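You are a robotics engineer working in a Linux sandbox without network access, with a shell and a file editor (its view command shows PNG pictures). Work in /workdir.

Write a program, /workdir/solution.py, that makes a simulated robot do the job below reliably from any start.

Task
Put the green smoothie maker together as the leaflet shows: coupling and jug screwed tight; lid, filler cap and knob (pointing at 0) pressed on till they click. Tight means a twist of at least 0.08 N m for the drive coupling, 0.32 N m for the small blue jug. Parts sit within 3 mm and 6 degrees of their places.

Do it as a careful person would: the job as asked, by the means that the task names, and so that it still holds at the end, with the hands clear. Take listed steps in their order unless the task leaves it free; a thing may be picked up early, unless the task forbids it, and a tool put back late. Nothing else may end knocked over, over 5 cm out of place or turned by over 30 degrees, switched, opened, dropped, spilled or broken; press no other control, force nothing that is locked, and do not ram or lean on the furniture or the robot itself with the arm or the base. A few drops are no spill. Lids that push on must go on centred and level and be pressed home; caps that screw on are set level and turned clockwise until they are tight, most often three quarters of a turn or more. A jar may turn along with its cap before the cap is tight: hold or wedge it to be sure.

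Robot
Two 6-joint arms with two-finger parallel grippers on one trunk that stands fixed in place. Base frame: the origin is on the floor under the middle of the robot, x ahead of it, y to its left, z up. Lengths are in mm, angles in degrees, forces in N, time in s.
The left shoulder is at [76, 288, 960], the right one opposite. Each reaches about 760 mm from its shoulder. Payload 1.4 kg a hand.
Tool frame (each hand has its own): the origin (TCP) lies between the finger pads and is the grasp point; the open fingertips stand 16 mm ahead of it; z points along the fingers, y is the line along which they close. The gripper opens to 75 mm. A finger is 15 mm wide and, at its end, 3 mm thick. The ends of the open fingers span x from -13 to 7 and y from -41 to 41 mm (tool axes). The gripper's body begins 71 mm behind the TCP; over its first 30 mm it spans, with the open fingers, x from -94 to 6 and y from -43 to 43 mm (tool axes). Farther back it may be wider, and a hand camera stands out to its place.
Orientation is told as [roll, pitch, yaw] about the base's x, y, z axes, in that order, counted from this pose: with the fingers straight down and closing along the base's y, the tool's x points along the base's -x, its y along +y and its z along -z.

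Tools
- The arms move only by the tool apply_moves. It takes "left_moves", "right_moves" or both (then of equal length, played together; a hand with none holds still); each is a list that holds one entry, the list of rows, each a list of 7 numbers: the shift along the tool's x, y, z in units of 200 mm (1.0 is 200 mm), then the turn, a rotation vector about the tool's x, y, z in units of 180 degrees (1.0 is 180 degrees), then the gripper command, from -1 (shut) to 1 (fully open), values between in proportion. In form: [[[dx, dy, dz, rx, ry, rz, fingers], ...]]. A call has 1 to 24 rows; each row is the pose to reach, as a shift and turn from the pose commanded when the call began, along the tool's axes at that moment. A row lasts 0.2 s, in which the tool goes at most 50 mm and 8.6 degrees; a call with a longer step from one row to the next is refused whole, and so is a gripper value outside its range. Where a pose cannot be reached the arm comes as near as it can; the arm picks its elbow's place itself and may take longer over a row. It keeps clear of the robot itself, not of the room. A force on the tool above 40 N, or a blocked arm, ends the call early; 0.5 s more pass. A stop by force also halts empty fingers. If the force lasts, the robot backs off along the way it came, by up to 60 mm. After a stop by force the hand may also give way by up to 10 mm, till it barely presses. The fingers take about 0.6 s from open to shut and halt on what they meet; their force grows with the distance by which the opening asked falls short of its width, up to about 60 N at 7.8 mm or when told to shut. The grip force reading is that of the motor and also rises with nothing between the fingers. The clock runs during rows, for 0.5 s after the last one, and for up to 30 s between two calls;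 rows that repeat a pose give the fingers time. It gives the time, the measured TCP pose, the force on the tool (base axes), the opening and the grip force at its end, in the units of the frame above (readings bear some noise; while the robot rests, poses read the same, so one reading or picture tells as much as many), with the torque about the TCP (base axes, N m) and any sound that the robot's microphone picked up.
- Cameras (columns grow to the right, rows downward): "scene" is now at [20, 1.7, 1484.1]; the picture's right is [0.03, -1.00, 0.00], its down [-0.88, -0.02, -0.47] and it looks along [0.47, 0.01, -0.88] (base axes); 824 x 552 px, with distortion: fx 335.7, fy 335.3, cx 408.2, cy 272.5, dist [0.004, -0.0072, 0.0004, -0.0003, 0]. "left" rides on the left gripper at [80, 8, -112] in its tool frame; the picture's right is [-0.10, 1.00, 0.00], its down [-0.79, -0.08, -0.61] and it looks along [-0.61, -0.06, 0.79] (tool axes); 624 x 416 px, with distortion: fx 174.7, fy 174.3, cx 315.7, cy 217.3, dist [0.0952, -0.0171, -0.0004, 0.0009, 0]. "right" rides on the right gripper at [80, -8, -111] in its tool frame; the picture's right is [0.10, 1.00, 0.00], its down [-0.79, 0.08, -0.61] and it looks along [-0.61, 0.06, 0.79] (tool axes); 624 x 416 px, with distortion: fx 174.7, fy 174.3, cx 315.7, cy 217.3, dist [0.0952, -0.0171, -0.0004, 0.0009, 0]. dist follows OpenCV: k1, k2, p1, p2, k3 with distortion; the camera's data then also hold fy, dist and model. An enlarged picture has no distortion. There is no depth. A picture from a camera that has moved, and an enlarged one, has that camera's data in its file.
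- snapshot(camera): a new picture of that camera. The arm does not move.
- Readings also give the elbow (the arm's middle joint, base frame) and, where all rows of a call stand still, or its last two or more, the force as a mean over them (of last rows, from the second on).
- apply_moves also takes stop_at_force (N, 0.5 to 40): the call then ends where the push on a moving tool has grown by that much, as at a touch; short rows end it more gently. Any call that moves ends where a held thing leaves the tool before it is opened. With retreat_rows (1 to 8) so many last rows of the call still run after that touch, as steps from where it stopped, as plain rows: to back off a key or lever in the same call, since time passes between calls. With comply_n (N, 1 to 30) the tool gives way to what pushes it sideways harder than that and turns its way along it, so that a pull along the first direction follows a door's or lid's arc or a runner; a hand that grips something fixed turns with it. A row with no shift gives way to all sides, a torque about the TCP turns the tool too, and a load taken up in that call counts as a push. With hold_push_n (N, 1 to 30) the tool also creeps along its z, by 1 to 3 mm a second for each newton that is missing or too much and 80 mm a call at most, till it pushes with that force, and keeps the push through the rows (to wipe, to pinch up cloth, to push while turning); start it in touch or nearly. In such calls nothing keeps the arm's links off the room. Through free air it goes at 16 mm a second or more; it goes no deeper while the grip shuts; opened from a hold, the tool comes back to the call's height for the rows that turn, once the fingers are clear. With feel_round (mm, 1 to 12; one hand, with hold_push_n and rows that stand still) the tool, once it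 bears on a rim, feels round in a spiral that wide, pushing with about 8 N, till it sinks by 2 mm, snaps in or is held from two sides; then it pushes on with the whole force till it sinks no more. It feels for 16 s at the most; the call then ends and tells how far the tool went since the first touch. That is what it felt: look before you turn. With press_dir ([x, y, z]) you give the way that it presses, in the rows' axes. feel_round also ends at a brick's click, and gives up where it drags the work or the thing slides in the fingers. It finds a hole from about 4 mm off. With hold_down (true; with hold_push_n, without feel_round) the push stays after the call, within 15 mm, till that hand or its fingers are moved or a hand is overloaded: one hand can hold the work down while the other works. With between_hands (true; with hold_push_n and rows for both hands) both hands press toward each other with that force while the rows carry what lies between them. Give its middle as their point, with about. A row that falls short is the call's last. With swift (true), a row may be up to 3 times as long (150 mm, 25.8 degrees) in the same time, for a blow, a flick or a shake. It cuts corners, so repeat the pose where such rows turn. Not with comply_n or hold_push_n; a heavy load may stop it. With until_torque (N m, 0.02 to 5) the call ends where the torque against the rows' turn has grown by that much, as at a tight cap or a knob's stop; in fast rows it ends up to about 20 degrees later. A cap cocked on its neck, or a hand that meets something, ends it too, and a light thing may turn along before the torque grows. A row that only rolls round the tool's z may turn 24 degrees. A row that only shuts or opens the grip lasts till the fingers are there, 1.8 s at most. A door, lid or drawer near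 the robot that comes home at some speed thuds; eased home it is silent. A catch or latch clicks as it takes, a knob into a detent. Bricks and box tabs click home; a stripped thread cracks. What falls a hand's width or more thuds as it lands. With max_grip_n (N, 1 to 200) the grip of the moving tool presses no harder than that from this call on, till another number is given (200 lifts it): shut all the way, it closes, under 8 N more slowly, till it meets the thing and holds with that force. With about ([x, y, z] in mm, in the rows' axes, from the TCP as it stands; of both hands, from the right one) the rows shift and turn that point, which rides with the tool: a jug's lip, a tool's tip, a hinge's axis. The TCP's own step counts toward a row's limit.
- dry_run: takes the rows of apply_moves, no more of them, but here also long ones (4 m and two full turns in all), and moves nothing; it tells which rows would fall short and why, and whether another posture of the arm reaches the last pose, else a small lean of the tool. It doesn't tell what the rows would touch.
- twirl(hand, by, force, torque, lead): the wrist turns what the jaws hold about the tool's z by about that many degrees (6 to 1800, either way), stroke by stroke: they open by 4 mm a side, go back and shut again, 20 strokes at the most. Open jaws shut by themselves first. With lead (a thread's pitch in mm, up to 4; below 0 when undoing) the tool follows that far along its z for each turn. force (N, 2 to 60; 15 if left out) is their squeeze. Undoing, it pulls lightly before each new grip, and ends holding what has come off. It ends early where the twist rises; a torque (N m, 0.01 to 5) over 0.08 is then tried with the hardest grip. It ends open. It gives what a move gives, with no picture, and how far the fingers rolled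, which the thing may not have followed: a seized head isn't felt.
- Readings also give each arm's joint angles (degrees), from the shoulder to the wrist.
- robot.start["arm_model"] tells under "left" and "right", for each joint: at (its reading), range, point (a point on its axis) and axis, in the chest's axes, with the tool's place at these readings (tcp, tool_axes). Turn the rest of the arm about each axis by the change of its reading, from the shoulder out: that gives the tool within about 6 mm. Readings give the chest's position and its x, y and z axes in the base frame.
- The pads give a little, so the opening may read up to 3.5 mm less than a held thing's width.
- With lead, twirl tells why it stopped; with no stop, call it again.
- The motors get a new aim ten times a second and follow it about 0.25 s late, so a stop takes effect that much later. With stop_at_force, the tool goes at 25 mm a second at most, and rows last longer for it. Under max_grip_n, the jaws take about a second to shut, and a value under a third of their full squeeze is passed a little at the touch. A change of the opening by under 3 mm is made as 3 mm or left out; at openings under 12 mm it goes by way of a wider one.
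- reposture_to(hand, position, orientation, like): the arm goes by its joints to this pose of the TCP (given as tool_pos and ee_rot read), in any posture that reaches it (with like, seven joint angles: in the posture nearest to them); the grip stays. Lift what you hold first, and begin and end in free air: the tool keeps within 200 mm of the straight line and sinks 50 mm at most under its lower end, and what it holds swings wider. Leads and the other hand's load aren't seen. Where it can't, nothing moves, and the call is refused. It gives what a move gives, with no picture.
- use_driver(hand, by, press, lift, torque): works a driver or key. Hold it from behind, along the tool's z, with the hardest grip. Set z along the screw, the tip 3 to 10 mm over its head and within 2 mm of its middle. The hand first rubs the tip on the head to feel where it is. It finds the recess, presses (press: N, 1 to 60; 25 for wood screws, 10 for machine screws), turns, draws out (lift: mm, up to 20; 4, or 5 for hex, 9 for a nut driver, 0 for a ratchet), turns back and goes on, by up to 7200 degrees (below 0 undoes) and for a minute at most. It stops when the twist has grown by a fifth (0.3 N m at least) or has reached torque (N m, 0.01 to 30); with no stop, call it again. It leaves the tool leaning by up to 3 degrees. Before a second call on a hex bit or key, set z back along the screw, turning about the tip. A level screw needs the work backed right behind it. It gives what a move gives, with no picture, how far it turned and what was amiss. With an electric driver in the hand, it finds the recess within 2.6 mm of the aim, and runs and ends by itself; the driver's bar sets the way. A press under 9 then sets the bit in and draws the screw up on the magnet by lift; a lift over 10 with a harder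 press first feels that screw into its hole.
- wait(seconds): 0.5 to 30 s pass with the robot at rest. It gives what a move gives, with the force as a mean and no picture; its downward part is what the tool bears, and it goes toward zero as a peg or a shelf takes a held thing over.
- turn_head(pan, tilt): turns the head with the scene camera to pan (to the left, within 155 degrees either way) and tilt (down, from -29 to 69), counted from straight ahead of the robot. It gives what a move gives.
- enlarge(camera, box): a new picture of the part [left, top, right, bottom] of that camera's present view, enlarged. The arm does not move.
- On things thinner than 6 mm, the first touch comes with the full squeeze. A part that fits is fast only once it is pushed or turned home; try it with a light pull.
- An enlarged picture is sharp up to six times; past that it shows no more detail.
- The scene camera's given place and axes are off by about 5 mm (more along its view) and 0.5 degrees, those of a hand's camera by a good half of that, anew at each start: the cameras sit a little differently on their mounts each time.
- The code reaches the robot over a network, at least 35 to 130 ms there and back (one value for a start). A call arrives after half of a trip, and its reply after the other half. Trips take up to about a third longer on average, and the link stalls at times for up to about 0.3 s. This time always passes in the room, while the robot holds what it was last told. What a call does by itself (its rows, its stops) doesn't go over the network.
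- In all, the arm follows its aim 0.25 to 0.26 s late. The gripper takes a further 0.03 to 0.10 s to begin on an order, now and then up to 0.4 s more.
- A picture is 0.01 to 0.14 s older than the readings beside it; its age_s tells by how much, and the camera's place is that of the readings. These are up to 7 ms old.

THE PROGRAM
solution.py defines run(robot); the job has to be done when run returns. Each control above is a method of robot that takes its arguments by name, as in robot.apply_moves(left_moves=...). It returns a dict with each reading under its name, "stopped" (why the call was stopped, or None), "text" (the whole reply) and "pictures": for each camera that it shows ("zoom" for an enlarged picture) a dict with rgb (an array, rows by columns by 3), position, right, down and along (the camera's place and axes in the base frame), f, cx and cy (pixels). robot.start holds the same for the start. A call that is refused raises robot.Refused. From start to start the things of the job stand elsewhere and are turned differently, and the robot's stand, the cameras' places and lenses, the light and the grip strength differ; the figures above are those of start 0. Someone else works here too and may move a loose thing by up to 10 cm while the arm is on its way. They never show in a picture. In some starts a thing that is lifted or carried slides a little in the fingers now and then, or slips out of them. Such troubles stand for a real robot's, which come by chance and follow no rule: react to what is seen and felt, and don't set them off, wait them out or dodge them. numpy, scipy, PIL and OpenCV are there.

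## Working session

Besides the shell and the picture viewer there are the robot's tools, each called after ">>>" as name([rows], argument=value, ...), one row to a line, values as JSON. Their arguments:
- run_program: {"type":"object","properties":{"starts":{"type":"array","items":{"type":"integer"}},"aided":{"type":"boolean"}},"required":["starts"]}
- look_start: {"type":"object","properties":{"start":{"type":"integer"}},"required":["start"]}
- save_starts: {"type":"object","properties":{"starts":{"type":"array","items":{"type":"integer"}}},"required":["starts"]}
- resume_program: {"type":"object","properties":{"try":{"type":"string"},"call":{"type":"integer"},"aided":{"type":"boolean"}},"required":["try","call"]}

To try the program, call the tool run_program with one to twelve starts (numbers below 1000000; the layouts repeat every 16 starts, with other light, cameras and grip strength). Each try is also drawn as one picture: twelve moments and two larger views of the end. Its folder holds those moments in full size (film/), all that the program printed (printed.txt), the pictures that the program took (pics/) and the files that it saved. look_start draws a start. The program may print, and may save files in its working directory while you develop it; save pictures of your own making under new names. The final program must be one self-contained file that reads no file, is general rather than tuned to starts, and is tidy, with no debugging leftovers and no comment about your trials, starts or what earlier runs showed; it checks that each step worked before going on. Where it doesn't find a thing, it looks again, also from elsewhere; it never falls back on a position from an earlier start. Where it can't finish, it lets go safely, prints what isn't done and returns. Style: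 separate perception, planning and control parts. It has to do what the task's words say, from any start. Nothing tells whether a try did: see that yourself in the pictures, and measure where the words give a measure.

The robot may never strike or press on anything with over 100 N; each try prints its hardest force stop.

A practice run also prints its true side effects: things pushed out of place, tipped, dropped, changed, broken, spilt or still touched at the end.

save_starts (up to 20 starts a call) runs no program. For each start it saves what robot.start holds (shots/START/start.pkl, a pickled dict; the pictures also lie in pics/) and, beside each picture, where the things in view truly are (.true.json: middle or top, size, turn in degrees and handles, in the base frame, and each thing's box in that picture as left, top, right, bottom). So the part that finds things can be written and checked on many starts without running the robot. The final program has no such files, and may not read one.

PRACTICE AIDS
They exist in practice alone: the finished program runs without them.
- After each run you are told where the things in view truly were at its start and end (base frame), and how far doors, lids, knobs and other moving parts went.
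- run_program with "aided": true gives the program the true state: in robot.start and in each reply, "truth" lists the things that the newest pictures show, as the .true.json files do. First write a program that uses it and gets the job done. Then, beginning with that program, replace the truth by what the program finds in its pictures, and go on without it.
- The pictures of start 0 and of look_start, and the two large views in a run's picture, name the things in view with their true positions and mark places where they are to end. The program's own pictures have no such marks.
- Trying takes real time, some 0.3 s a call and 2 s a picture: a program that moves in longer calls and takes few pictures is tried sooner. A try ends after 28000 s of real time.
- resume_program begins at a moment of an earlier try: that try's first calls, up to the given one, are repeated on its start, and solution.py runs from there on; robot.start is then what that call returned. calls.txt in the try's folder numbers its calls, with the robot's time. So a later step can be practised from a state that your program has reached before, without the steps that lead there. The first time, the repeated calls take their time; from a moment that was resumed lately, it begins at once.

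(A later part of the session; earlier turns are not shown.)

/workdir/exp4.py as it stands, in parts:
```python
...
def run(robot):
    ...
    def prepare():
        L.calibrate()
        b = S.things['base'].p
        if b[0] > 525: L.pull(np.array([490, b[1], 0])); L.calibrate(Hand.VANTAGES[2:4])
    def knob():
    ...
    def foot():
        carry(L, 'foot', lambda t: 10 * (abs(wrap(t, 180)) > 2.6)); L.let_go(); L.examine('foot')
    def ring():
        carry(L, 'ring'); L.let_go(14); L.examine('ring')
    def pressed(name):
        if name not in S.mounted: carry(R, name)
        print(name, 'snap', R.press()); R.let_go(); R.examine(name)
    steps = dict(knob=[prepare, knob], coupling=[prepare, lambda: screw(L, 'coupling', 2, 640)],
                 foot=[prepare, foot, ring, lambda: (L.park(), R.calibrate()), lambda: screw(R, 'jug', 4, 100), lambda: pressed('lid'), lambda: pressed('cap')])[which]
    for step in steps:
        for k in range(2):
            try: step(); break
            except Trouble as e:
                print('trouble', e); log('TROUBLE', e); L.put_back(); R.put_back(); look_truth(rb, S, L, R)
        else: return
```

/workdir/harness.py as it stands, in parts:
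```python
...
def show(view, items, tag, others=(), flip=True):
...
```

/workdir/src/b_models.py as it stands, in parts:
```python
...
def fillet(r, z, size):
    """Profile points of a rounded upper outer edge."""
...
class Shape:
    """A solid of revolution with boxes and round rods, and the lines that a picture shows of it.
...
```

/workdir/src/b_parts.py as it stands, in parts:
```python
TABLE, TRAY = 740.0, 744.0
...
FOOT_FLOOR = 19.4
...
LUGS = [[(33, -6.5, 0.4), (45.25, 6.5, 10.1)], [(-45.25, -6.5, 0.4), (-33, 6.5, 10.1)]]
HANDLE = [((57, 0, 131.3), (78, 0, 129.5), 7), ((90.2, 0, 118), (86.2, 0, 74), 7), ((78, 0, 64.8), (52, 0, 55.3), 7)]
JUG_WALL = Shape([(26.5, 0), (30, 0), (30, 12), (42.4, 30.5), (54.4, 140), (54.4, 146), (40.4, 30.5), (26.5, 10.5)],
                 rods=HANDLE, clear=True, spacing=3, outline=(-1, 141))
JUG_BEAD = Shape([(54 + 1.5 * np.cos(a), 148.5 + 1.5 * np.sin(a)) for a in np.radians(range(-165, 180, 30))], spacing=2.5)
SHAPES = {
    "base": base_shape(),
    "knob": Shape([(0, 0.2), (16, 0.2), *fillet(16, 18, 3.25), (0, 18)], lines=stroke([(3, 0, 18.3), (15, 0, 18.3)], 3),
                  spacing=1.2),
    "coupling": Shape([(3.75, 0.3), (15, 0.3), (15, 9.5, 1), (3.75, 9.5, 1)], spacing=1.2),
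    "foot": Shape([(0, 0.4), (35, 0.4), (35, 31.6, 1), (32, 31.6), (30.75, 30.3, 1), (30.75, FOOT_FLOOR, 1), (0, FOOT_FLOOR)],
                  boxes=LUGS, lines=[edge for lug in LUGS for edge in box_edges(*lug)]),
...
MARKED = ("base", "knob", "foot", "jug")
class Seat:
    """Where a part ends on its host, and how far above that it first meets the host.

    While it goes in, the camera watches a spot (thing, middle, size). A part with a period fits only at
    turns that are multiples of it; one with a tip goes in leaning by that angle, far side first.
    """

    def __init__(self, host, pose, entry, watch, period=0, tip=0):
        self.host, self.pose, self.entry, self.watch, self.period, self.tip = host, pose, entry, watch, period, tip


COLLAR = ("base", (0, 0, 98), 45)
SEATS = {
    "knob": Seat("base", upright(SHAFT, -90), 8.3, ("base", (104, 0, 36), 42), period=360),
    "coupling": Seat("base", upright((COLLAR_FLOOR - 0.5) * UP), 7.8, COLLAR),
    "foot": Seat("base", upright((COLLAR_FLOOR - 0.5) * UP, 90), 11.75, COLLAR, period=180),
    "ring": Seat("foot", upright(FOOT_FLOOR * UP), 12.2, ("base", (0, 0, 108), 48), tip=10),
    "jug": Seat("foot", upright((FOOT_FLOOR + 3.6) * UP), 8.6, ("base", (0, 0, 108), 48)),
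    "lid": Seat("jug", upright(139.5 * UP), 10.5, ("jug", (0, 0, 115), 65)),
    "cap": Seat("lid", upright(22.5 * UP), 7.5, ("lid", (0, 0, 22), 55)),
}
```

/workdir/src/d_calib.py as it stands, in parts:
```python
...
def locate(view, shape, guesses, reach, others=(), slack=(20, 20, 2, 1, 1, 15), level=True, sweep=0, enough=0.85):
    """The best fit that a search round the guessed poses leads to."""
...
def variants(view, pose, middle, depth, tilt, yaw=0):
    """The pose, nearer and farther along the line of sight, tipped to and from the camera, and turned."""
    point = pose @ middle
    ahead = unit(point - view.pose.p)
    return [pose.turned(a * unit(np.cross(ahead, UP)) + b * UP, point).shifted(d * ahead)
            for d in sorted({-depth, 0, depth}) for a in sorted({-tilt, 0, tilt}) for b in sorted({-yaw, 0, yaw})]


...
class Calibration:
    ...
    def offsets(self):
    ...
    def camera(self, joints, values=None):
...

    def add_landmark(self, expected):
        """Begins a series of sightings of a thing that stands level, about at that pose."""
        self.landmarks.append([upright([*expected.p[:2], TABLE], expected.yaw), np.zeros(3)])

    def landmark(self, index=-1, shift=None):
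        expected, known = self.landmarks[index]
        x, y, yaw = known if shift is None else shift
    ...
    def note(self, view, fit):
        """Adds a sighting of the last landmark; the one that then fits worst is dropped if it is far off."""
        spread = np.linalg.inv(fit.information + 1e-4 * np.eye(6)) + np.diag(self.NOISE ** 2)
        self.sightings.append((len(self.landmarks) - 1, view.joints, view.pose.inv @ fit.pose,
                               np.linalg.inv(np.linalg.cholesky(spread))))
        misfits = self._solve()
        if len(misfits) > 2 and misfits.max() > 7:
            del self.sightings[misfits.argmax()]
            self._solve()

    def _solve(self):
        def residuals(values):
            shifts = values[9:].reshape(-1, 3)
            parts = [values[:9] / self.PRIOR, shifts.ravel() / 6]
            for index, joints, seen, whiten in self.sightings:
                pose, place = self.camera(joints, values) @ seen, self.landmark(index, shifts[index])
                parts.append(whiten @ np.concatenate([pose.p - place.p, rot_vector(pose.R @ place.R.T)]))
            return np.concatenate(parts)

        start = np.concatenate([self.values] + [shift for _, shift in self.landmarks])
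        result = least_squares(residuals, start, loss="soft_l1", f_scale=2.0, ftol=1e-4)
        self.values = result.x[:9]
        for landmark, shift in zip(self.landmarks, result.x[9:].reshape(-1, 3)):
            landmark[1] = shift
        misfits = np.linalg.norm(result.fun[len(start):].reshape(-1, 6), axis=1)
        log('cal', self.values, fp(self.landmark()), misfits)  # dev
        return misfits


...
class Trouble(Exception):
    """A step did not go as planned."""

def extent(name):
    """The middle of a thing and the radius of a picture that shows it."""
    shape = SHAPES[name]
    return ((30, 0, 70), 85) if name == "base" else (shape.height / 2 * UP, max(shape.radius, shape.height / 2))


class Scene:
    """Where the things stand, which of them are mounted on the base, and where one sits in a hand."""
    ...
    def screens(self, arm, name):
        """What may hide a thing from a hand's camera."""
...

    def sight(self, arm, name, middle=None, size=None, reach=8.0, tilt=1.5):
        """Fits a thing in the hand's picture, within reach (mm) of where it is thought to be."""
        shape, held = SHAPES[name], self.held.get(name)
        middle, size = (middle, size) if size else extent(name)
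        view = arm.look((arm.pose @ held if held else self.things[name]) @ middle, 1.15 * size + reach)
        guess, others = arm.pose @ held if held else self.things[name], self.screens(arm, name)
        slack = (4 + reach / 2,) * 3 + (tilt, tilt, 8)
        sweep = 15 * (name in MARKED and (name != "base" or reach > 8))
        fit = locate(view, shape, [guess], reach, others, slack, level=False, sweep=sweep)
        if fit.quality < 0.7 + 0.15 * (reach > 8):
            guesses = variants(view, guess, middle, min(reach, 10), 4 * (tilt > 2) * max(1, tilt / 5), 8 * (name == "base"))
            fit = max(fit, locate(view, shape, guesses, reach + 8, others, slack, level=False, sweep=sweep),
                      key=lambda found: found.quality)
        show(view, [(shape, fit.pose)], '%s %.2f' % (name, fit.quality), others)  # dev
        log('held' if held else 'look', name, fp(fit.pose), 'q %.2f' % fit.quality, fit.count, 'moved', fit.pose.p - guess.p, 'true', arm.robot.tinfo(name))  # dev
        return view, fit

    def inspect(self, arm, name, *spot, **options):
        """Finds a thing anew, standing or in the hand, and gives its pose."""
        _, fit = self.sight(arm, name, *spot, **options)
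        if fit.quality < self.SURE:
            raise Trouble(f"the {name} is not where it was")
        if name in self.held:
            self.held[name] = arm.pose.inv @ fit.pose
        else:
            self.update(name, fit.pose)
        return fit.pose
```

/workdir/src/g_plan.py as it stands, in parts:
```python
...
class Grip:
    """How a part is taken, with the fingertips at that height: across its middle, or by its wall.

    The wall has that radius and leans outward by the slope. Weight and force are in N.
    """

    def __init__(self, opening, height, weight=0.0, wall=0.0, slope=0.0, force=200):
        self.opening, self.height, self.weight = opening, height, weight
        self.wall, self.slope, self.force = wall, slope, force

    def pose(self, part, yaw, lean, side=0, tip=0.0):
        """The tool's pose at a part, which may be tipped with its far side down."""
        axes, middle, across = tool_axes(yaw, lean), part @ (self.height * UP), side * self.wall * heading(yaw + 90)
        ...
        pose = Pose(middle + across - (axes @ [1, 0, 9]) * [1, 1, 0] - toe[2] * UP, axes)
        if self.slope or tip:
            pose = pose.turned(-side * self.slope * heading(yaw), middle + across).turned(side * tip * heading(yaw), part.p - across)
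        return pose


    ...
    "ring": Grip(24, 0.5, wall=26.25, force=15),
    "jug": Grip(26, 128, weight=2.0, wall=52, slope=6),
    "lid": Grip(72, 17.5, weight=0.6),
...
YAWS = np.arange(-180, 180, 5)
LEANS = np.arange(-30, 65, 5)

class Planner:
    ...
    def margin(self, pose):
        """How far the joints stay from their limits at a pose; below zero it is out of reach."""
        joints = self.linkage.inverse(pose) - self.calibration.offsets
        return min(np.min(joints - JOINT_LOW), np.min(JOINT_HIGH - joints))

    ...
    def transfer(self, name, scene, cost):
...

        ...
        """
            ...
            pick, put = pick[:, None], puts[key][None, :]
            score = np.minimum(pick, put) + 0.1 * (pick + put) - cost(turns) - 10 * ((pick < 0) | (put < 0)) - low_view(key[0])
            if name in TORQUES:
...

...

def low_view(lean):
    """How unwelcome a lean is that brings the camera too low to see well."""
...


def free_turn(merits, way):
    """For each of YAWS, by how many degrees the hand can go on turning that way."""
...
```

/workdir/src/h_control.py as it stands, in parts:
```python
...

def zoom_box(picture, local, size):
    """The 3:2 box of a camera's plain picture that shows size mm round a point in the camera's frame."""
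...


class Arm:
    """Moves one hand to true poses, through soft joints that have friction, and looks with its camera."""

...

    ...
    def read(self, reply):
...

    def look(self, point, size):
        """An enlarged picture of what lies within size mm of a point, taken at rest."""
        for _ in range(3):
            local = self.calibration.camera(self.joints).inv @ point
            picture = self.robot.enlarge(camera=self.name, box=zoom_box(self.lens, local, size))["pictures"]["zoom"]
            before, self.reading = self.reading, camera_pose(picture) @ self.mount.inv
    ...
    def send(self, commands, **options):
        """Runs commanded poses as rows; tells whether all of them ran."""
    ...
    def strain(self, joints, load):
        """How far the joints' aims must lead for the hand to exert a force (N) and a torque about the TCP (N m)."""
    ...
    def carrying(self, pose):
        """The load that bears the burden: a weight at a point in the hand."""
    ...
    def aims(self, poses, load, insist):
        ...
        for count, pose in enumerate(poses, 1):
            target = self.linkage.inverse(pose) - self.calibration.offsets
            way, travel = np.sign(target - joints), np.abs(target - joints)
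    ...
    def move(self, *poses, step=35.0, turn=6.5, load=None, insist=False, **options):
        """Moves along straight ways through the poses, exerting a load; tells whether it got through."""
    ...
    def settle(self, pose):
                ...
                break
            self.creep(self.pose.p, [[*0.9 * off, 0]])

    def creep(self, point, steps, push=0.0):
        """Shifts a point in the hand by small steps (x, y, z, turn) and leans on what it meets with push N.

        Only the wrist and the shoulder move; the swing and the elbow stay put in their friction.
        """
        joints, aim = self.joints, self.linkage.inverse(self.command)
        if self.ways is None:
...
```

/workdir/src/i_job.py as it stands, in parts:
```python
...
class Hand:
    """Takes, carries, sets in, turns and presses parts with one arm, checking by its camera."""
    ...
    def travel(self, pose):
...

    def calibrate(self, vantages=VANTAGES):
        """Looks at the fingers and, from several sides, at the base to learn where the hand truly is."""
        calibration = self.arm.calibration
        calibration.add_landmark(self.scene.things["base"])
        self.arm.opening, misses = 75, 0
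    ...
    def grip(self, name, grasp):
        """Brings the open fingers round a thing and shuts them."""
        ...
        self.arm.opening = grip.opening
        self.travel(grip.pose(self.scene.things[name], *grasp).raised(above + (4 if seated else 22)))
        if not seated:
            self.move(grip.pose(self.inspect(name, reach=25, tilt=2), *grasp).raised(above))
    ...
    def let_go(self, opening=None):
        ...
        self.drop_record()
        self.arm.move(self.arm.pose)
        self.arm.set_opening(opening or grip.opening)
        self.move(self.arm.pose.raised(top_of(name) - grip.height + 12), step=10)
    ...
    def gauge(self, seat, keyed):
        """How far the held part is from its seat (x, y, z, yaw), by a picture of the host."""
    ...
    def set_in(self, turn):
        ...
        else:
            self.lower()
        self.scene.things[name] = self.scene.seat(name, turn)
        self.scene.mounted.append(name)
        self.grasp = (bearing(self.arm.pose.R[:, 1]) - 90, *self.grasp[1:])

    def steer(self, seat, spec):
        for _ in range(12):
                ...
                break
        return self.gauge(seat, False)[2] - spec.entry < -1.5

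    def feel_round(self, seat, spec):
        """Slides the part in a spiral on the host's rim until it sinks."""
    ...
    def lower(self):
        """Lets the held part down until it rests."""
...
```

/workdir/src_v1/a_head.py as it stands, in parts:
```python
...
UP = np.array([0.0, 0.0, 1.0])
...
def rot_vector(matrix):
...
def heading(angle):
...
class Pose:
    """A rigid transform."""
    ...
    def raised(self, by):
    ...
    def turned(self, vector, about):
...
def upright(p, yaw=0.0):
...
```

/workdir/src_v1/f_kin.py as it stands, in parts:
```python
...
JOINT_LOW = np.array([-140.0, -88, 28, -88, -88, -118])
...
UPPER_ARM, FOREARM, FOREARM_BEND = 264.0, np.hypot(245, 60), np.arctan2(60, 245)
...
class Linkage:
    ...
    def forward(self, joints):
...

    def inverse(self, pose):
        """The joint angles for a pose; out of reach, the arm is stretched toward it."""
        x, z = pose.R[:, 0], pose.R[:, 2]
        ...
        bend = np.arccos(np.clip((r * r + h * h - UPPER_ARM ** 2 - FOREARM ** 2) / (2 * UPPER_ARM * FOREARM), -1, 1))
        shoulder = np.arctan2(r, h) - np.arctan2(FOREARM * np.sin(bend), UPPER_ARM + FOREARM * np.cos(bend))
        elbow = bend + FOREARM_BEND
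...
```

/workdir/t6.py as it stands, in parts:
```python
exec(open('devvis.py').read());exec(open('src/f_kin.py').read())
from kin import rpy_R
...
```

```bash
cd /workdir; python3 - <<'E'
def sub(path,a,b,count=1):
    s=open(path).read()
    assert a in s,(path,a)
    open(path,'w').write(s.replace(a,b,count))
p='src/b_parts.py'
sub(p,'''HANDLE = [((57, 0, 131.3), (78, 0, 129.5), 7), ((90.2, 0, 118), (86.2, 0, 74), 7), ((78, 0, 64.8), (52, 0, 55.3), 7)]
JUG_WALL = Shape([(26.5, 0), (30, 0), (30, 12), (42.4, 30.5), (54.4, 140), (54.4, 146), (40.4, 30.5), (26.5, 10.5)],
                 rods=HANDLE, clear=True, spacing=3, outline=(-1, 141))
JUG_BEAD = Shape([(54 + 1.5 * np.cos(a), 148.5 + 1.5 * np.sin(a)) for a in np.radians(range(-165, 180, 30))], spacing=2.5)''',
'''HANDLE = [((57, 0, 131.5), (78, 0, 129.7), 7), ((91.2, 0, 118), (87.2, 0, 74), 7), ((78, 0, 64.8), (52, 0, 55.3), 7)]
JUG_WALL = Shape([(26, 0), (30, 0), (30, 10), (42.4, 29.5), (55, 127), (55, 144), (54.9, 146), (40.4, 29.5), (26, 9)],
                 rods=HANDLE, clear=True, spacing=3, outline=(-1, 145))
JUG_BEAD = Shape([(54 + 1.3 * np.cos(a), 148.5 + 1.3 * np.sin(a)) for a in np.radians(range(-165, 180, 30))], spacing=2.5)''')
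sub(p,'Shape([(3.75, 0.3), (15, 0.3), (15, 9.5, 1), (3.75, 9.5, 1)], spacing=1.2)','Shape([(3.7, 0.3), (14.67, 0.3), (14.67, 9.3, 1), (3.7, 9.3, 1)], spacing=1.2)')
sub(p,'(16, 0.2), *fillet(16, 18, 3.25)','(15.95, 0.2), *fillet(15.95, 18, 3.25)')
sub(p,'(35, 0.4), (35, 31.6, 1), (32, 31.6), (30.75, 30.3, 1), (30.75, FOOT_FLOOR, 1)','(34.87, 0.4), (34.87, 31.5, 1), (31.9, 31.5), (30.65, 30.2, 1), (30.65, FOOT_FLOOR, 1)')
sub(p,'''    While it goes in, the camera watches a spot (thing, middle, size).''','''    While it goes in, the camera watches a thing, in the spheres (x, y, z, radius) given after its name.''')
sub(p,'COLLAR = ("base", (0, 0, 98), 45)','COLLAR = ("base", (0, 0, 100, 52))')
sub(p,'("base", (104, 0, 36), 42)','("base", (104, 0, 36, 48))')
sub(p,'12.2, ("base", (0, 0, 108), 48), tip','12.2, COLLAR, tip')
sub(p,'8.6, ("base", (0, 0, 108), 48))','8.6, COLLAR)')
sub(p,'("jug", (0, 0, 115), 65)','("jug",)')
sub(p,'("lid", (0, 0, 22), 55)','("lid",)')
p='src/d_calib.py'
sub(p,'for d in sorted({-depth, 0, depth}) for a','for d in np.linspace(-depth, depth, 1 + 2 * int(np.ceil(depth / 10))) for a')
sub(p,'''    def add_landmark(self, expected):
        """Begins a series of sightings of a thing that stands level, about at that pose."""
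        self.landmarks.append([upright([*expected.p[:2], TABLE], expected.yaw), np.zeros(3)])

    def landmark(self, index=-1, shift=None):
        expected, known = self.landmarks[index]''','''    def add_landmark(self, expected, slack):
        """Begins a series of sightings of the base, which stands within about slack mm of that pose."""
        self.landmarks.append([upright([*expected.p[:2], TABLE], expected.yaw), np.zeros(3), np.array([slack, slack, 8])])

    def landmark(self, index=-1, shift=None):
        expected, known, _ = self.landmarks[index]''')
sub(p,'''            parts = [values[:9] / self.PRIOR, shifts.ravel() / 6]''','''            parts = [values[:9] / self.PRIOR, (shifts / [slack for *_, slack in self.landmarks]).ravel()]''')
sub(p,'''                parts.append(whiten @ np.concatenate([pose.p - place.p, rot_vector(pose.R @ place.R.T)]))''','''                misfit = whiten @ np.concatenate([pose.p - place.p, rot_vector(pose.R @ place.R.T)])
                parts.append(misfit / (1 + misfit @ misfit / 9) ** 0.25)''')
sub(p,'[shift for _, shift in self.landmarks])','[shift for _, shift, _ in self.landmarks])')
sub(p,'least_squares(residuals, start, loss="soft_l1", f_scale=2.0, ftol=1e-4)','least_squares(residuals, start, ftol=1e-4)')
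sub(p,'misfits.max() > 7','misfits.max() > 4.5')
sub(p,'''def extent(name):
    """The middle of a thing and the radius of a picture that shows it."""
    shape = SHAPES[name]
    return ((30, 0, 70), 85) if name == "base" else (shape.height / 2 * UP, max(shape.radius, shape.height / 2))
''','''def extent(name):
    """Spheres (x, y, z, radius) that hold what is to be seen of a thing."""
    shape = SHAPES[name]
    special = {"base": [(0, 0, 98, 55), (96, 0, 25, 58)], "foot": [(0, 0, 14, 47)],
               "jug": [(0, 0, 135, 62), (0, 0, 20, 46), (85, 0, 100, 35)]}
    return special.get(name, [(0, 0, shape.height / 2, 1.15 * shape.radius)])
''')
s=open(p).read()
a=s.index('    def sight(self'); b=s.index('        show(view')
s=s[:a]+'''    def sight(self, arm, name, *spheres, reach=8.0, tilt=1.5):
        """Fits a thing in the hand's picture, within reach (mm) of where it is thought to be."""
        shape, held = SHAPES[name], self.held.get(name)
        spheres = np.array(spheres or extent(name), float)
        view = arm.look((arm.pose @ held if held else self.things[name]) @ spheres[:, :3], spheres[:, 3] + reach)
        guess, others = arm.pose @ held if held else self.things[name], self.screens(arm, name)
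        slack = (4 + reach / 2,) * 3 + (tilt, tilt, 8)
        sweep = 15 * (name in MARKED and (name != "base" or reach > 8))
        fit = locate(view, shape, [guess], reach, others, slack, level=False, sweep=sweep)
        if fit.quality < 0.7 + 0.15 * (reach > 8):
            guesses = variants(view, guess, spheres[0, :3], min(reach, 20), 4 * (tilt > 2) * max(1, tilt / 5), 8 * (name == "base"))
            if tilt > 2 and name == "jug":
                guesses += [guess.turned(4 * heading(a), guess @ spheres[0, :3]) for a in range(0, 360, 60)]
            fit = max(fit, locate(view, shape, guesses, reach + 8, others, slack, level=False, sweep=sweep),
                      key=lambda found: found.quality)
'''+s[b:]
s=s.replace('def inspect(self, arm, name, *spot,','def inspect(self, arm, name, *spheres,').replace('self.sight(arm, name, *spot,','self.sight(arm, name, *spheres,')
open(p,'w').write(s)
p='src/f_kin.py'
sub(p,'''    def inverse(self, pose):
        """The joint angles for a pose; out of reach, the arm is stretched toward it."""''','''    def inverse(self, pose, least_elbow=0.0):
        """The joint angles for a pose; out of reach, the arm is stretched toward it as far as the elbow may."""''')
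sub(p,'''        shoulder = np.arctan2(r, h)''','''        bend = max(bend, np.radians(least_elbow) - FOREARM_BEND)
        shoulder = np.arctan2(r, h)''')
p='src/g_plan.py'
sub(p,'''    The wall has that radius and leans outward by the slope. Weight and force are in N.
    """

    def __init__(self, opening, height, weight=0.0, wall=0.0, slope=0.0, force=200):
        self.opening, self.height, self.weight = opening, height, weight
        self.wall, self.slope, self.force = wall, slope, force
''','''    The wall has that radius. Beyond the easy lean the camera gets too low to see the part well.
    """

    def __init__(self, opening, height, weight=0.0, wall=0.0, force=200, easy_lean=25):
        self.opening, self.height, self.weight = opening, height, weight
        self.wall, self.force, self.easy_lean = wall, force, easy_lean

    def awkwardness(self, lean):
        return max(0, lean - self.easy_lean) ** 2 / 400
''')
sub(p,'''        if self.slope or tip:
            pose = pose.turned(-side * self.slope * heading(yaw), middle + across).turned(side * tip * heading(yaw), part.p - across)
        return pose
''','''        return pose.turned(side * tip * heading(yaw), part.p - across) if tip else pose
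''')
sub(p,'Grip(26, 128, weight=2.0, wall=52, slope=6)','Grip(24, 131, weight=2.0, wall=54, easy_lean=45)')
sub(p,'low_view(key[0])','GRIPS[name].awkwardness(key[0])',2)
s=open(p).read()
a=s.index('def low_view'); b=s.index('def free_turn')
open(p,'w').write(s[:a]+s[b:])
sub(p,'LEANS = np.arange(-30, 65, 5)','LEANS = np.arange(-30, 75, 5)')
sub(p,'''        joints = self.linkage.inverse(pose) - self.calibration.offsets
        return np.clip(''','''        joints = self.linkage.inverse(pose, JOINT_LOW[2] + 3) - self.calibration.offsets
        return np.clip(''')
p='src/h_control.py'
s=open(p).read()
a=s.index('def zoom_box'); b=s.index('class Arm')
s=s[:a]+'''def zoom_box(picture, local, radii):
    """The 3:2 box of a camera's plain picture that shows spheres given in the camera's frame."""
    height, width = picture["rgb"].shape[:2]
    depth = np.maximum(local[:, 2:], 20.0)
    flat = np.clip(local[:, :2] / depth, -1.8, 1.8)
    square = np.sum(flat ** 2, axis=1, keepdims=True)
    k1, k2 = picture["dist"][:2]
    pixels = flat * (1 + k1 * square + k2 * square ** 2) * picture["f"] + [picture["cx"], picture["cy"]]
    spans = np.reshape(radii, (-1, 1)) * picture["f"] * np.sqrt(1 + square) / depth
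    low, high = np.maximum((pixels - spans).min(axis=0), 0), np.minimum((pixels + spans).max(axis=0), [width, height])
    half = np.clip(np.max((high - low) / [3, 2]), height / 12, height / 2 - 1) * np.array([1.5, 1])
    middle = np.clip((low + high) / 2, half, [width, height] - half)
    return [int(v) for v in (*(middle - half), *(middle + half))]


'''+s[b:]
open(p,'w').write(s)
sub(p,'''    def look(self, point, size):
        """An enlarged picture of what lies within size mm of a point, taken at rest."""''','''    def look(self, points, radii):
        """An enlarged picture of what lies within the radii of the points, taken at rest."""''')
sub(p,'''            local = self.calibration.camera(self.joints).inv @ point
''','''            local = self.calibration.camera(self.joints).inv @ np.atleast_2d(points)
''')
sub(p,'zoom_box(self.lens, local, size)','zoom_box(self.lens, local, radii)')
sub(p,'target = self.linkage.inverse(pose) - self.calibration.offsets','target = self.linkage.inverse(pose, JOINT_LOW[2] - 3 + self.calibration.offsets[2]) - self.calibration.offsets')
sub(p,'''            self.creep(self.pose.p, [[*0.9 * off, 0]])
''','''            self.creep(self.pose.p, [[*0.9 * off, 0]])
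        self.relax()

    def relax(self):
        """Takes the joints' aims back to where they bear the burden and nothing else."""
        self.load, self.ways = self.carrying(self.pose), None
        self.send([self.linkage.forward(self.joints + self.SAG + self.strain(self.joints, self.load))])
''')
p='src/i_job.py'
sub(p,'''name, *spot, **options):
        return self.scene.inspect(self.arm, name, *spot, **options)''','''name, *spheres, **options):
        return self.scene.inspect(self.arm, name, *spheres, **options)''')
sub(p,'def calibrate(self, vantages=VANTAGES):','def calibrate(self, vantages=VANTAGES, slack=2.5):')
sub(p,'calibration.add_landmark(self.scene.things["base"])','calibration.add_landmark(self.scene.things["base"], slack)')
sub(p,'''        self.travel(grip.pose(self.scene.things[name], *grasp).raised(above + (4 if seated else 22)))
''','''        pose = grip.pose(self.scene.things[name], *grasp).raised(above)
        self.travel(pose.raised(4) if seated else pose.raised(8) @ Pose((0, 0, -18)))
''')
sub(p,'''        self.arm.move(self.arm.pose)
        self.arm.set_opening''','''        self.arm.relax()
        self.arm.set_opening''')
sub(p,'''        else:
            self.lower()
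''','''        else:
            self.lower()
            self.inspect(name, tilt=3)
            if self.gauge(seat, False)[2] > spec.entry - 3:
                raise Trouble(f"the {name} does not go down")
''')
sub(p,'''                break
        return self.gauge(seat, False)[2] - spec.entry < -1.5
''','''                break
        self.inspect(self.part, tilt=3)
        return self.gauge(seat, False)[2] - spec.entry < -1.5
''')
sub('exp4.py','L.calibrate(Hand.VANTAGES[2:4])','L.calibrate(Hand.VANTAGES[2:4], 20)')
sub('exp4.py','R.calibrate()','R.calibrate(slack=4)')
E
./build.sh harness.py exp4.py which.py
```

```text
built 1563
```

>>> run_program(starts=[10,15,5,3,4,14], aided=true)

```text
start 10: the program ran to its end; ended at 345 s after 309 calls; force stops 0; side effects: none; picture: runs/018_start10/film.png
truly, at the start (base frame, mm): green motor base middle [505.0, -4.0, 792.0], turned -85.0 degrees; jug foot middle [559.0, 310.0, 760.0], turned -172.0 degrees; sealing ring middle [528.0, 180.0, 754.0], turned -90.0 degrees; speed knob middle [421.0, 314.0, 753.0], turned -131.0 degrees; drive coupling middle [433.0, 180.0, 750.0], turned -90.0 degrees; small blue jug middle [568.0, -336.0, 819.0], turned 93.0 degrees; small black lid middle [472.0, -205.0, 759.0], turned -87.0 degrees; yellow filler cap middle [454.0, -369.0, 758.0], turned -87.0 degrees; baking tray middle [488.0, 240.0, 746.0], turned -90.0 degrees; baking tray middle [520.0, -281.0, 746.0], turned -87.0 degrees
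truly, at the end (base frame, mm): green motor base middle [461.0, -5.0, 792.0], turned -89.0 degrees; jug foot middle [497.0, -3.0, 848.0], turned 90.0 degrees; sealing ring middle [497.0, -2.0, 854.0], turned -109.0 degrees; speed knob middle [421.0, 314.0, 753.0], turned -131.0 degrees; drive coupling middle [433.0, 180.0, 750.0], turned -90.0 degrees; small blue jug middle [510.0, 14.0, 931.0], turned -129.0 degrees; small black lid middle [472.0, -205.0, 759.0], turned -87.0 degrees; yellow filler cap middle [454.0, -369.0, 758.0], turned -87.0 degrees; baking tray middle [520.0, -281.0, 746.0], turned -87.0 degrees; baking tray middle [489.0, 240.0, 746.0], turned -90.0 degrees
trouble the base is not where it was
trouble the base is not where it was

start 15: the program ran to its end; ended at 152 s after 132 calls; force stops 0; side effects: none; picture: runs/018_start15/film.png
truly, at the start (base frame, mm): green motor base middle [418.0, -31.0, 792.0], turned -59.0 degrees; jug foot middle [290.0, 300.0, 760.0], turned 148.0 degrees; sealing ring middle [352.0, 182.0, 754.0], turned -45.0 degrees; speed knob middle [231.0, 175.0, 753.0], turned -96.0 degrees; drive coupling middle [285.0, 115.0, 750.0], turned -45.0 degrees; small blue jug middle [765.0, -201.0, 819.0], turned 116.0 degrees; small black lid middle [625.0, -121.0, 759.0], turned -64.0 degrees; baking tray middle [281.0, 197.0, 746.0], turned -45.0 degrees; leaflet middle [525.0, 404.0, 873.0], turned -45.0 degrees
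truly, at the end (base frame, mm): green motor base middle [418.0, -31.0, 792.0], turned -59.0 degrees; jug foot middle [447.0, -12.0, 848.0], turned 121.0 degrees; sealing ring middle [447.0, -12.0, 854.0], turned -61.0 degrees; speed knob middle [231.0, 175.0, 753.0], turned -96.0 degrees; drive coupling middle [285.0, 115.0, 750.0], turned -45.0 degrees; small blue jug middle [765.0, -201.0, 819.0], turned 116.0 degrees; small black lid middle [625.0, -121.0, 759.0], turned -64.0 degrees; yellow filler cap middle [675.0, -278.0, 758.0], turned -64.0 degrees; leaflet middle [525.0, 404.0, 873.0], turned -45.0 degrees; baking tray middle [282.0, 197.0, 746.0], turned -45.0 degrees
trouble the jug and its seat are not both within reach
trouble the jug and its seat are not both within reach

start 5: the program ran to its end; ended at 142 s after 127 calls; force stops 0; side effects: none; picture: runs/018_start5/film.png
truly, at the start (base frame, mm): green motor base middle [481.0, -99.0, 792.0], turned -88.0 degrees; jug foot middle [617.0, 226.0, 760.0], turned 60.0 degrees; sealing ring middle [578.0, 80.0, 754.0], turned -90.0 degrees; speed knob middle [512.0, 155.0, 753.0], turned 109.0 degrees; drive coupling middle [483.0, 80.0, 750.0], turned -90.0 degrees; small blue jug middle [564.0, -461.0, 819.0], turned 92.0 degrees; small black lid middle [470.0, -330.0, 759.0], turned -88.0 degrees; yellow filler cap middle [450.0, -494.0, 758.0], turned -88.0 degrees; baking tray middle [517.0, -406.0, 746.0], turned -88.0 degrees
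truly, at the end (base frame, mm): green motor base middle [481.0, -99.0, 792.0], turned -88.0 degrees; jug foot middle [516.0, -97.0, 848.0], turned 93.0 degrees; sealing ring middle [516.0, -96.0, 854.0], turned -105.0 degrees; speed knob middle [512.0, 155.0, 753.0], turned 109.0 degrees; drive coupling middle [483.0, 80.0, 750.0], turned -90.0 degrees; small blue jug middle [564.0, -461.0, 819.0], turned 92.0 degrees; small black lid middle [470.0, -330.0, 759.0], turned -88.0 degrees; yellow filler cap middle [450.0, -494.0, 758.0], turned -88.0 degrees; baking tray middle [517.0, -406.0, 746.0], turned -88.0 degrees
trouble the seat of the ring is out of reach
trouble the ring is not on its seat

start 3: the program crashed; ended at 41 s after 28 calls; force stops 0; side effects: none; picture: runs/018_start3/film.png
truly, at the start (base frame, mm): green motor base middle [411.0, -28.0, 792.0], turned 132.0 degrees; jug foot middle [279.0, 299.0, 760.0], turned 128.0 degrees; sealing ring middle [355.0, 177.0, 754.0], turned -43.0 degrees; speed knob middle [220.0, 129.0, 753.0], turned -93.0 degrees; drive coupling middle [290.0, 108.0, 750.0], turned -43.0 degrees; small blue jug middle [730.0, -171.0, 819.0], turned 140.0 degrees; small black lid middle [569.0, -155.0, 759.0], turned -40.0 degrees; yellow filler cap middle [679.0, -278.0, 758.0], turned -40.0 degrees; baking tray middle [284.0, 190.0, 746.0], turned -43.0 degrees; leaflet middle [562.0, 325.0, 873.0], turned -47.0 degrees
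truly, at the end (base frame, mm): green motor base middle [441.0, -70.0, 792.0], turned 135.0 degrees; jug foot middle [277.0, 304.0, 760.0], turned 128.0 degrees; sealing ring middle [355.0, 177.0, 754.0], turned -43.0 degrees; speed knob middle [220.0, 129.0, 753.0], turned -93.0 degrees; drive coupling middle [290.0, 108.0, 750.0], turned -43.0 degrees; small blue jug middle [730.0, -171.0, 819.0], turned 140.0 degrees; small black lid middle [569.0, -155.0, 759.0], turned -40.0 degrees; yellow filler cap middle [679.0, -278.0, 758.0], turned -40.0 degrees; baking tray middle [284.0, 190.0, 746.0], turned -43.0 degrees; leaflet middle [562.0, 325.0, 873.0], turned -47.0 degrees
trouble the foot is not where it was
Traceback (most recent call last):
  File "solution.py", line 1558, in run
    try: step(); break
         ~~~~^^
  File "solution.py", line 1548, in foot
    carry(L, 'foot', lambda t: 10 * (abs(wrap(t, 180)) > 2.6)); L.let_go(); L.examine('foot')
    ~~~~~^^^^^^^^^^^^^^^^^^^^^^^^^^^^^^^^^^^^^^^^^^^^^^^^^^^^^
  File "solution.py", line 1526, in carry
    H.take(name, g); H.set_in(turn, **o); return turn
    ~~~~~~^^^^^^^^^
  File "solution.py", line 1293, in take
    self.inspect(name, tilt=3)
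    ~~~~~~~~~~~~^^^^^^^^^^^^^^
  File "solution.py", line 1215, in inspect
    return self.scene.inspect(self.arm, name, *spheres, **options)
           ~~~~~~~~~~~~~~~~~~^^^^^^^^^^^^^^^^^^^^^^^^^^^^^^^^^^^^^
  File "solution.py", line 719, in inspect
    raise Trouble(f"the {name} is not where it was")
<run_path>.Trouble: the foot is not where it was

During handling of the above exception, another exception occurred:

Traceback (most recent call last):
  File "solution.py", line 1560, in run
    print('trouble', e); log('TROUBLE', e); L.put_back(); R.put_back(); look_truth(rb, S, L, R)
                                            ~~~~~~~~~~^^
  File "solution.py", line 1310, in put_back
    self.move(self.arm.pose.raised(20))
    ~~~~~~~~~^^^^^^^^^^^^^^^^^^^^^^^^^^
  File "solution.py", line 1221, in move
    raise Trouble(self.arm.stopped.split(";")[0])
<run_path>.Trouble: stopped in row 1 (left hand): the held thing left the tool

start 4: the program crashed; ended at 95 s after 70 calls; force stops 1, the hardest at 42 N; side effects: mini coupling is still touched; picture: runs/018_start4/film.png
truly, at the start (base frame, mm): green motor base middle [499.0, -116.0, 792.0], turned -96.0 degrees; jug foot middle [518.0, 157.0, 760.0], turned 171.0 degrees; sealing ring middle [546.0, 71.0, 754.0], turned -88.0 degrees; speed knob middle [444.0, 247.0, 753.0], turned -107.0 degrees; drive coupling middle [451.0, 67.0, 750.0], turned -88.0 degrees; small blue jug middle [601.0, -466.0, 819.0], turned 95.0 degrees; small black lid middle [499.0, -340.0, 759.0], turned -85.0 degrees; yellow filler cap middle [489.0, -505.0, 758.0], turned -85.0 degrees; baking tray middle [504.0, 129.0, 746.0], turned -88.0 degrees; baking tray middle [551.0, -414.0, 746.0],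 turned -85.0 degrees
truly, at the end (base frame, mm): green motor base middle [445.0, -1.0, 799.0], turned -35.0 degrees; jug foot middle [496.0, 283.0, 760.0], turned 161.0 degrees; sealing ring middle [508.0, 194.0, 754.0], turned -98.0 degrees; speed knob middle [440.0, 386.0, 753.0], turned -117.0 degrees; drive coupling middle [472.0, 24.0, 847.0], turned -102.0 degrees; small blue jug middle [601.0, -466.0, 819.0], turned 95.0 degrees; small black lid middle [499.0, -340.0, 759.0], turned -85.0 degrees; yellow filler cap middle [489.0, -505.0, 758.0], turned -85.0 degrees; baking tray middle [477.0, 259.0, 746.0], turned -98.0 degrees; leaflet middle [811.0, 183.0, 873.0], turned -70.0 degrees; baking tray middle [551.0, -414.0, 746.0], turned -85.0 degrees
trouble the coupling does not go down
Traceback (most recent call last):
  File "solution.py", line 1558, in run
    try: step(); break
         ~~~~^^
  File "solution.py", line 1554, in <lambda>
    steps = dict(knob=[prepare, knob], coupling=[prepare, lambda: screw(L, 'coupling', 2, 640)],
                                                                  ~~~~~^^^^^^^^^^^^^^^^^^^^^^^
  File "solution.py", line 1538, in screw
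    if name not in S.mounted: carry(H, name)
                              ~~~~~^^^^^^^^^
  File "solution.py", line 1526, in carry
    H.take(name, g); H.set_in(turn, **o); return turn
                     ~~~~~~~~^^^^^^^^^^^
  File "solution.py", line 1353, in set_in
    raise Trouble(f"the {name} does not go down")
<run_path>.Trouble: the coupling does not go down

During handling of the above exception, another exception occurred:

Traceback (most recent call last):
  File "solution.py", line 1560, in run
    print('trouble', e); log('TROUBLE', e); L.put_back(); R.put_back(); look_truth(rb, S, L, R)
                                            ~~~~~~~~~~^^
  File "solution.py", line 1312, in put_back
    self.move(pose.raised(-2), step=6)
    ~~~~~~~~~^^^^^^^^^^^^^^^^^^^^^^^^^
  File "solution.py", line 1221, in move
    raise Trouble(self.arm.stopped.split(";")[0])
<run_path>.Trouble: stopped in row 19 (left hand): the force on the tool passed its limit at 42 N (the readings are from after the stop)

start 14: the program ran to its end; ended at 329 s after 244 calls; force stops 0; side effects: none; picture: runs/018_start14/film.png
truly, at the start (base frame, mm): green motor base middle [514.0, 22.0, 792.0], turned -86.0 degrees; jug foot middle [422.0, 321.0, 760.0], turned 85.0 degrees; sealing ring middle [513.0, 228.0, 754.0], turned -86.0 degrees; speed knob middle [637.0, 252.0, 749.0], turned 167.0 degrees; drive coupling middle [418.0, 222.0, 750.0], turned -86.0 degrees; small blue jug middle [553.0, -298.0, 819.0], turned 105.0 degrees; small black lid middle [431.0, -191.0, 759.0], turned -75.0 degrees; yellow filler cap middle [449.0, -355.0, 758.0], turned -75.0 degrees; baking tray middle [469.0, 286.0, 746.0], turned -86.0 degrees; baking tray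 middle [495.0, -255.0, 746.0], turned -75.0 degrees
truly, at the end (base frame, mm): green motor base middle [461.0, 21.0, 792.0], turned -88.0 degrees; jug foot middle [422.0, 321.0, 760.0], turned 85.0 degrees; sealing ring middle [513.0, 228.0, 754.0], turned -86.0 degrees; speed knob middle [637.0, 252.0, 749.0], turned 167.0 degrees; drive coupling middle [497.0, 22.0, 838.0], turned -54.0 degrees; small blue jug middle [553.0, -298.0, 819.0], turned 105.0 degrees; small black lid middle [431.0, -191.0, 759.0], turned -75.0 degrees; yellow filler cap middle [449.0, -355.0, 758.0], turned -75.0 degrees; baking tray middle [495.0, -255.0, 746.0], turned -75.0 degrees; leaflet middle [784.0, 144.0, 873.0], turned -86.0 degrees; baking tray middle [469.0, 286.0, 746.0], turned -86.0 degrees
coupling stop 7 960
```

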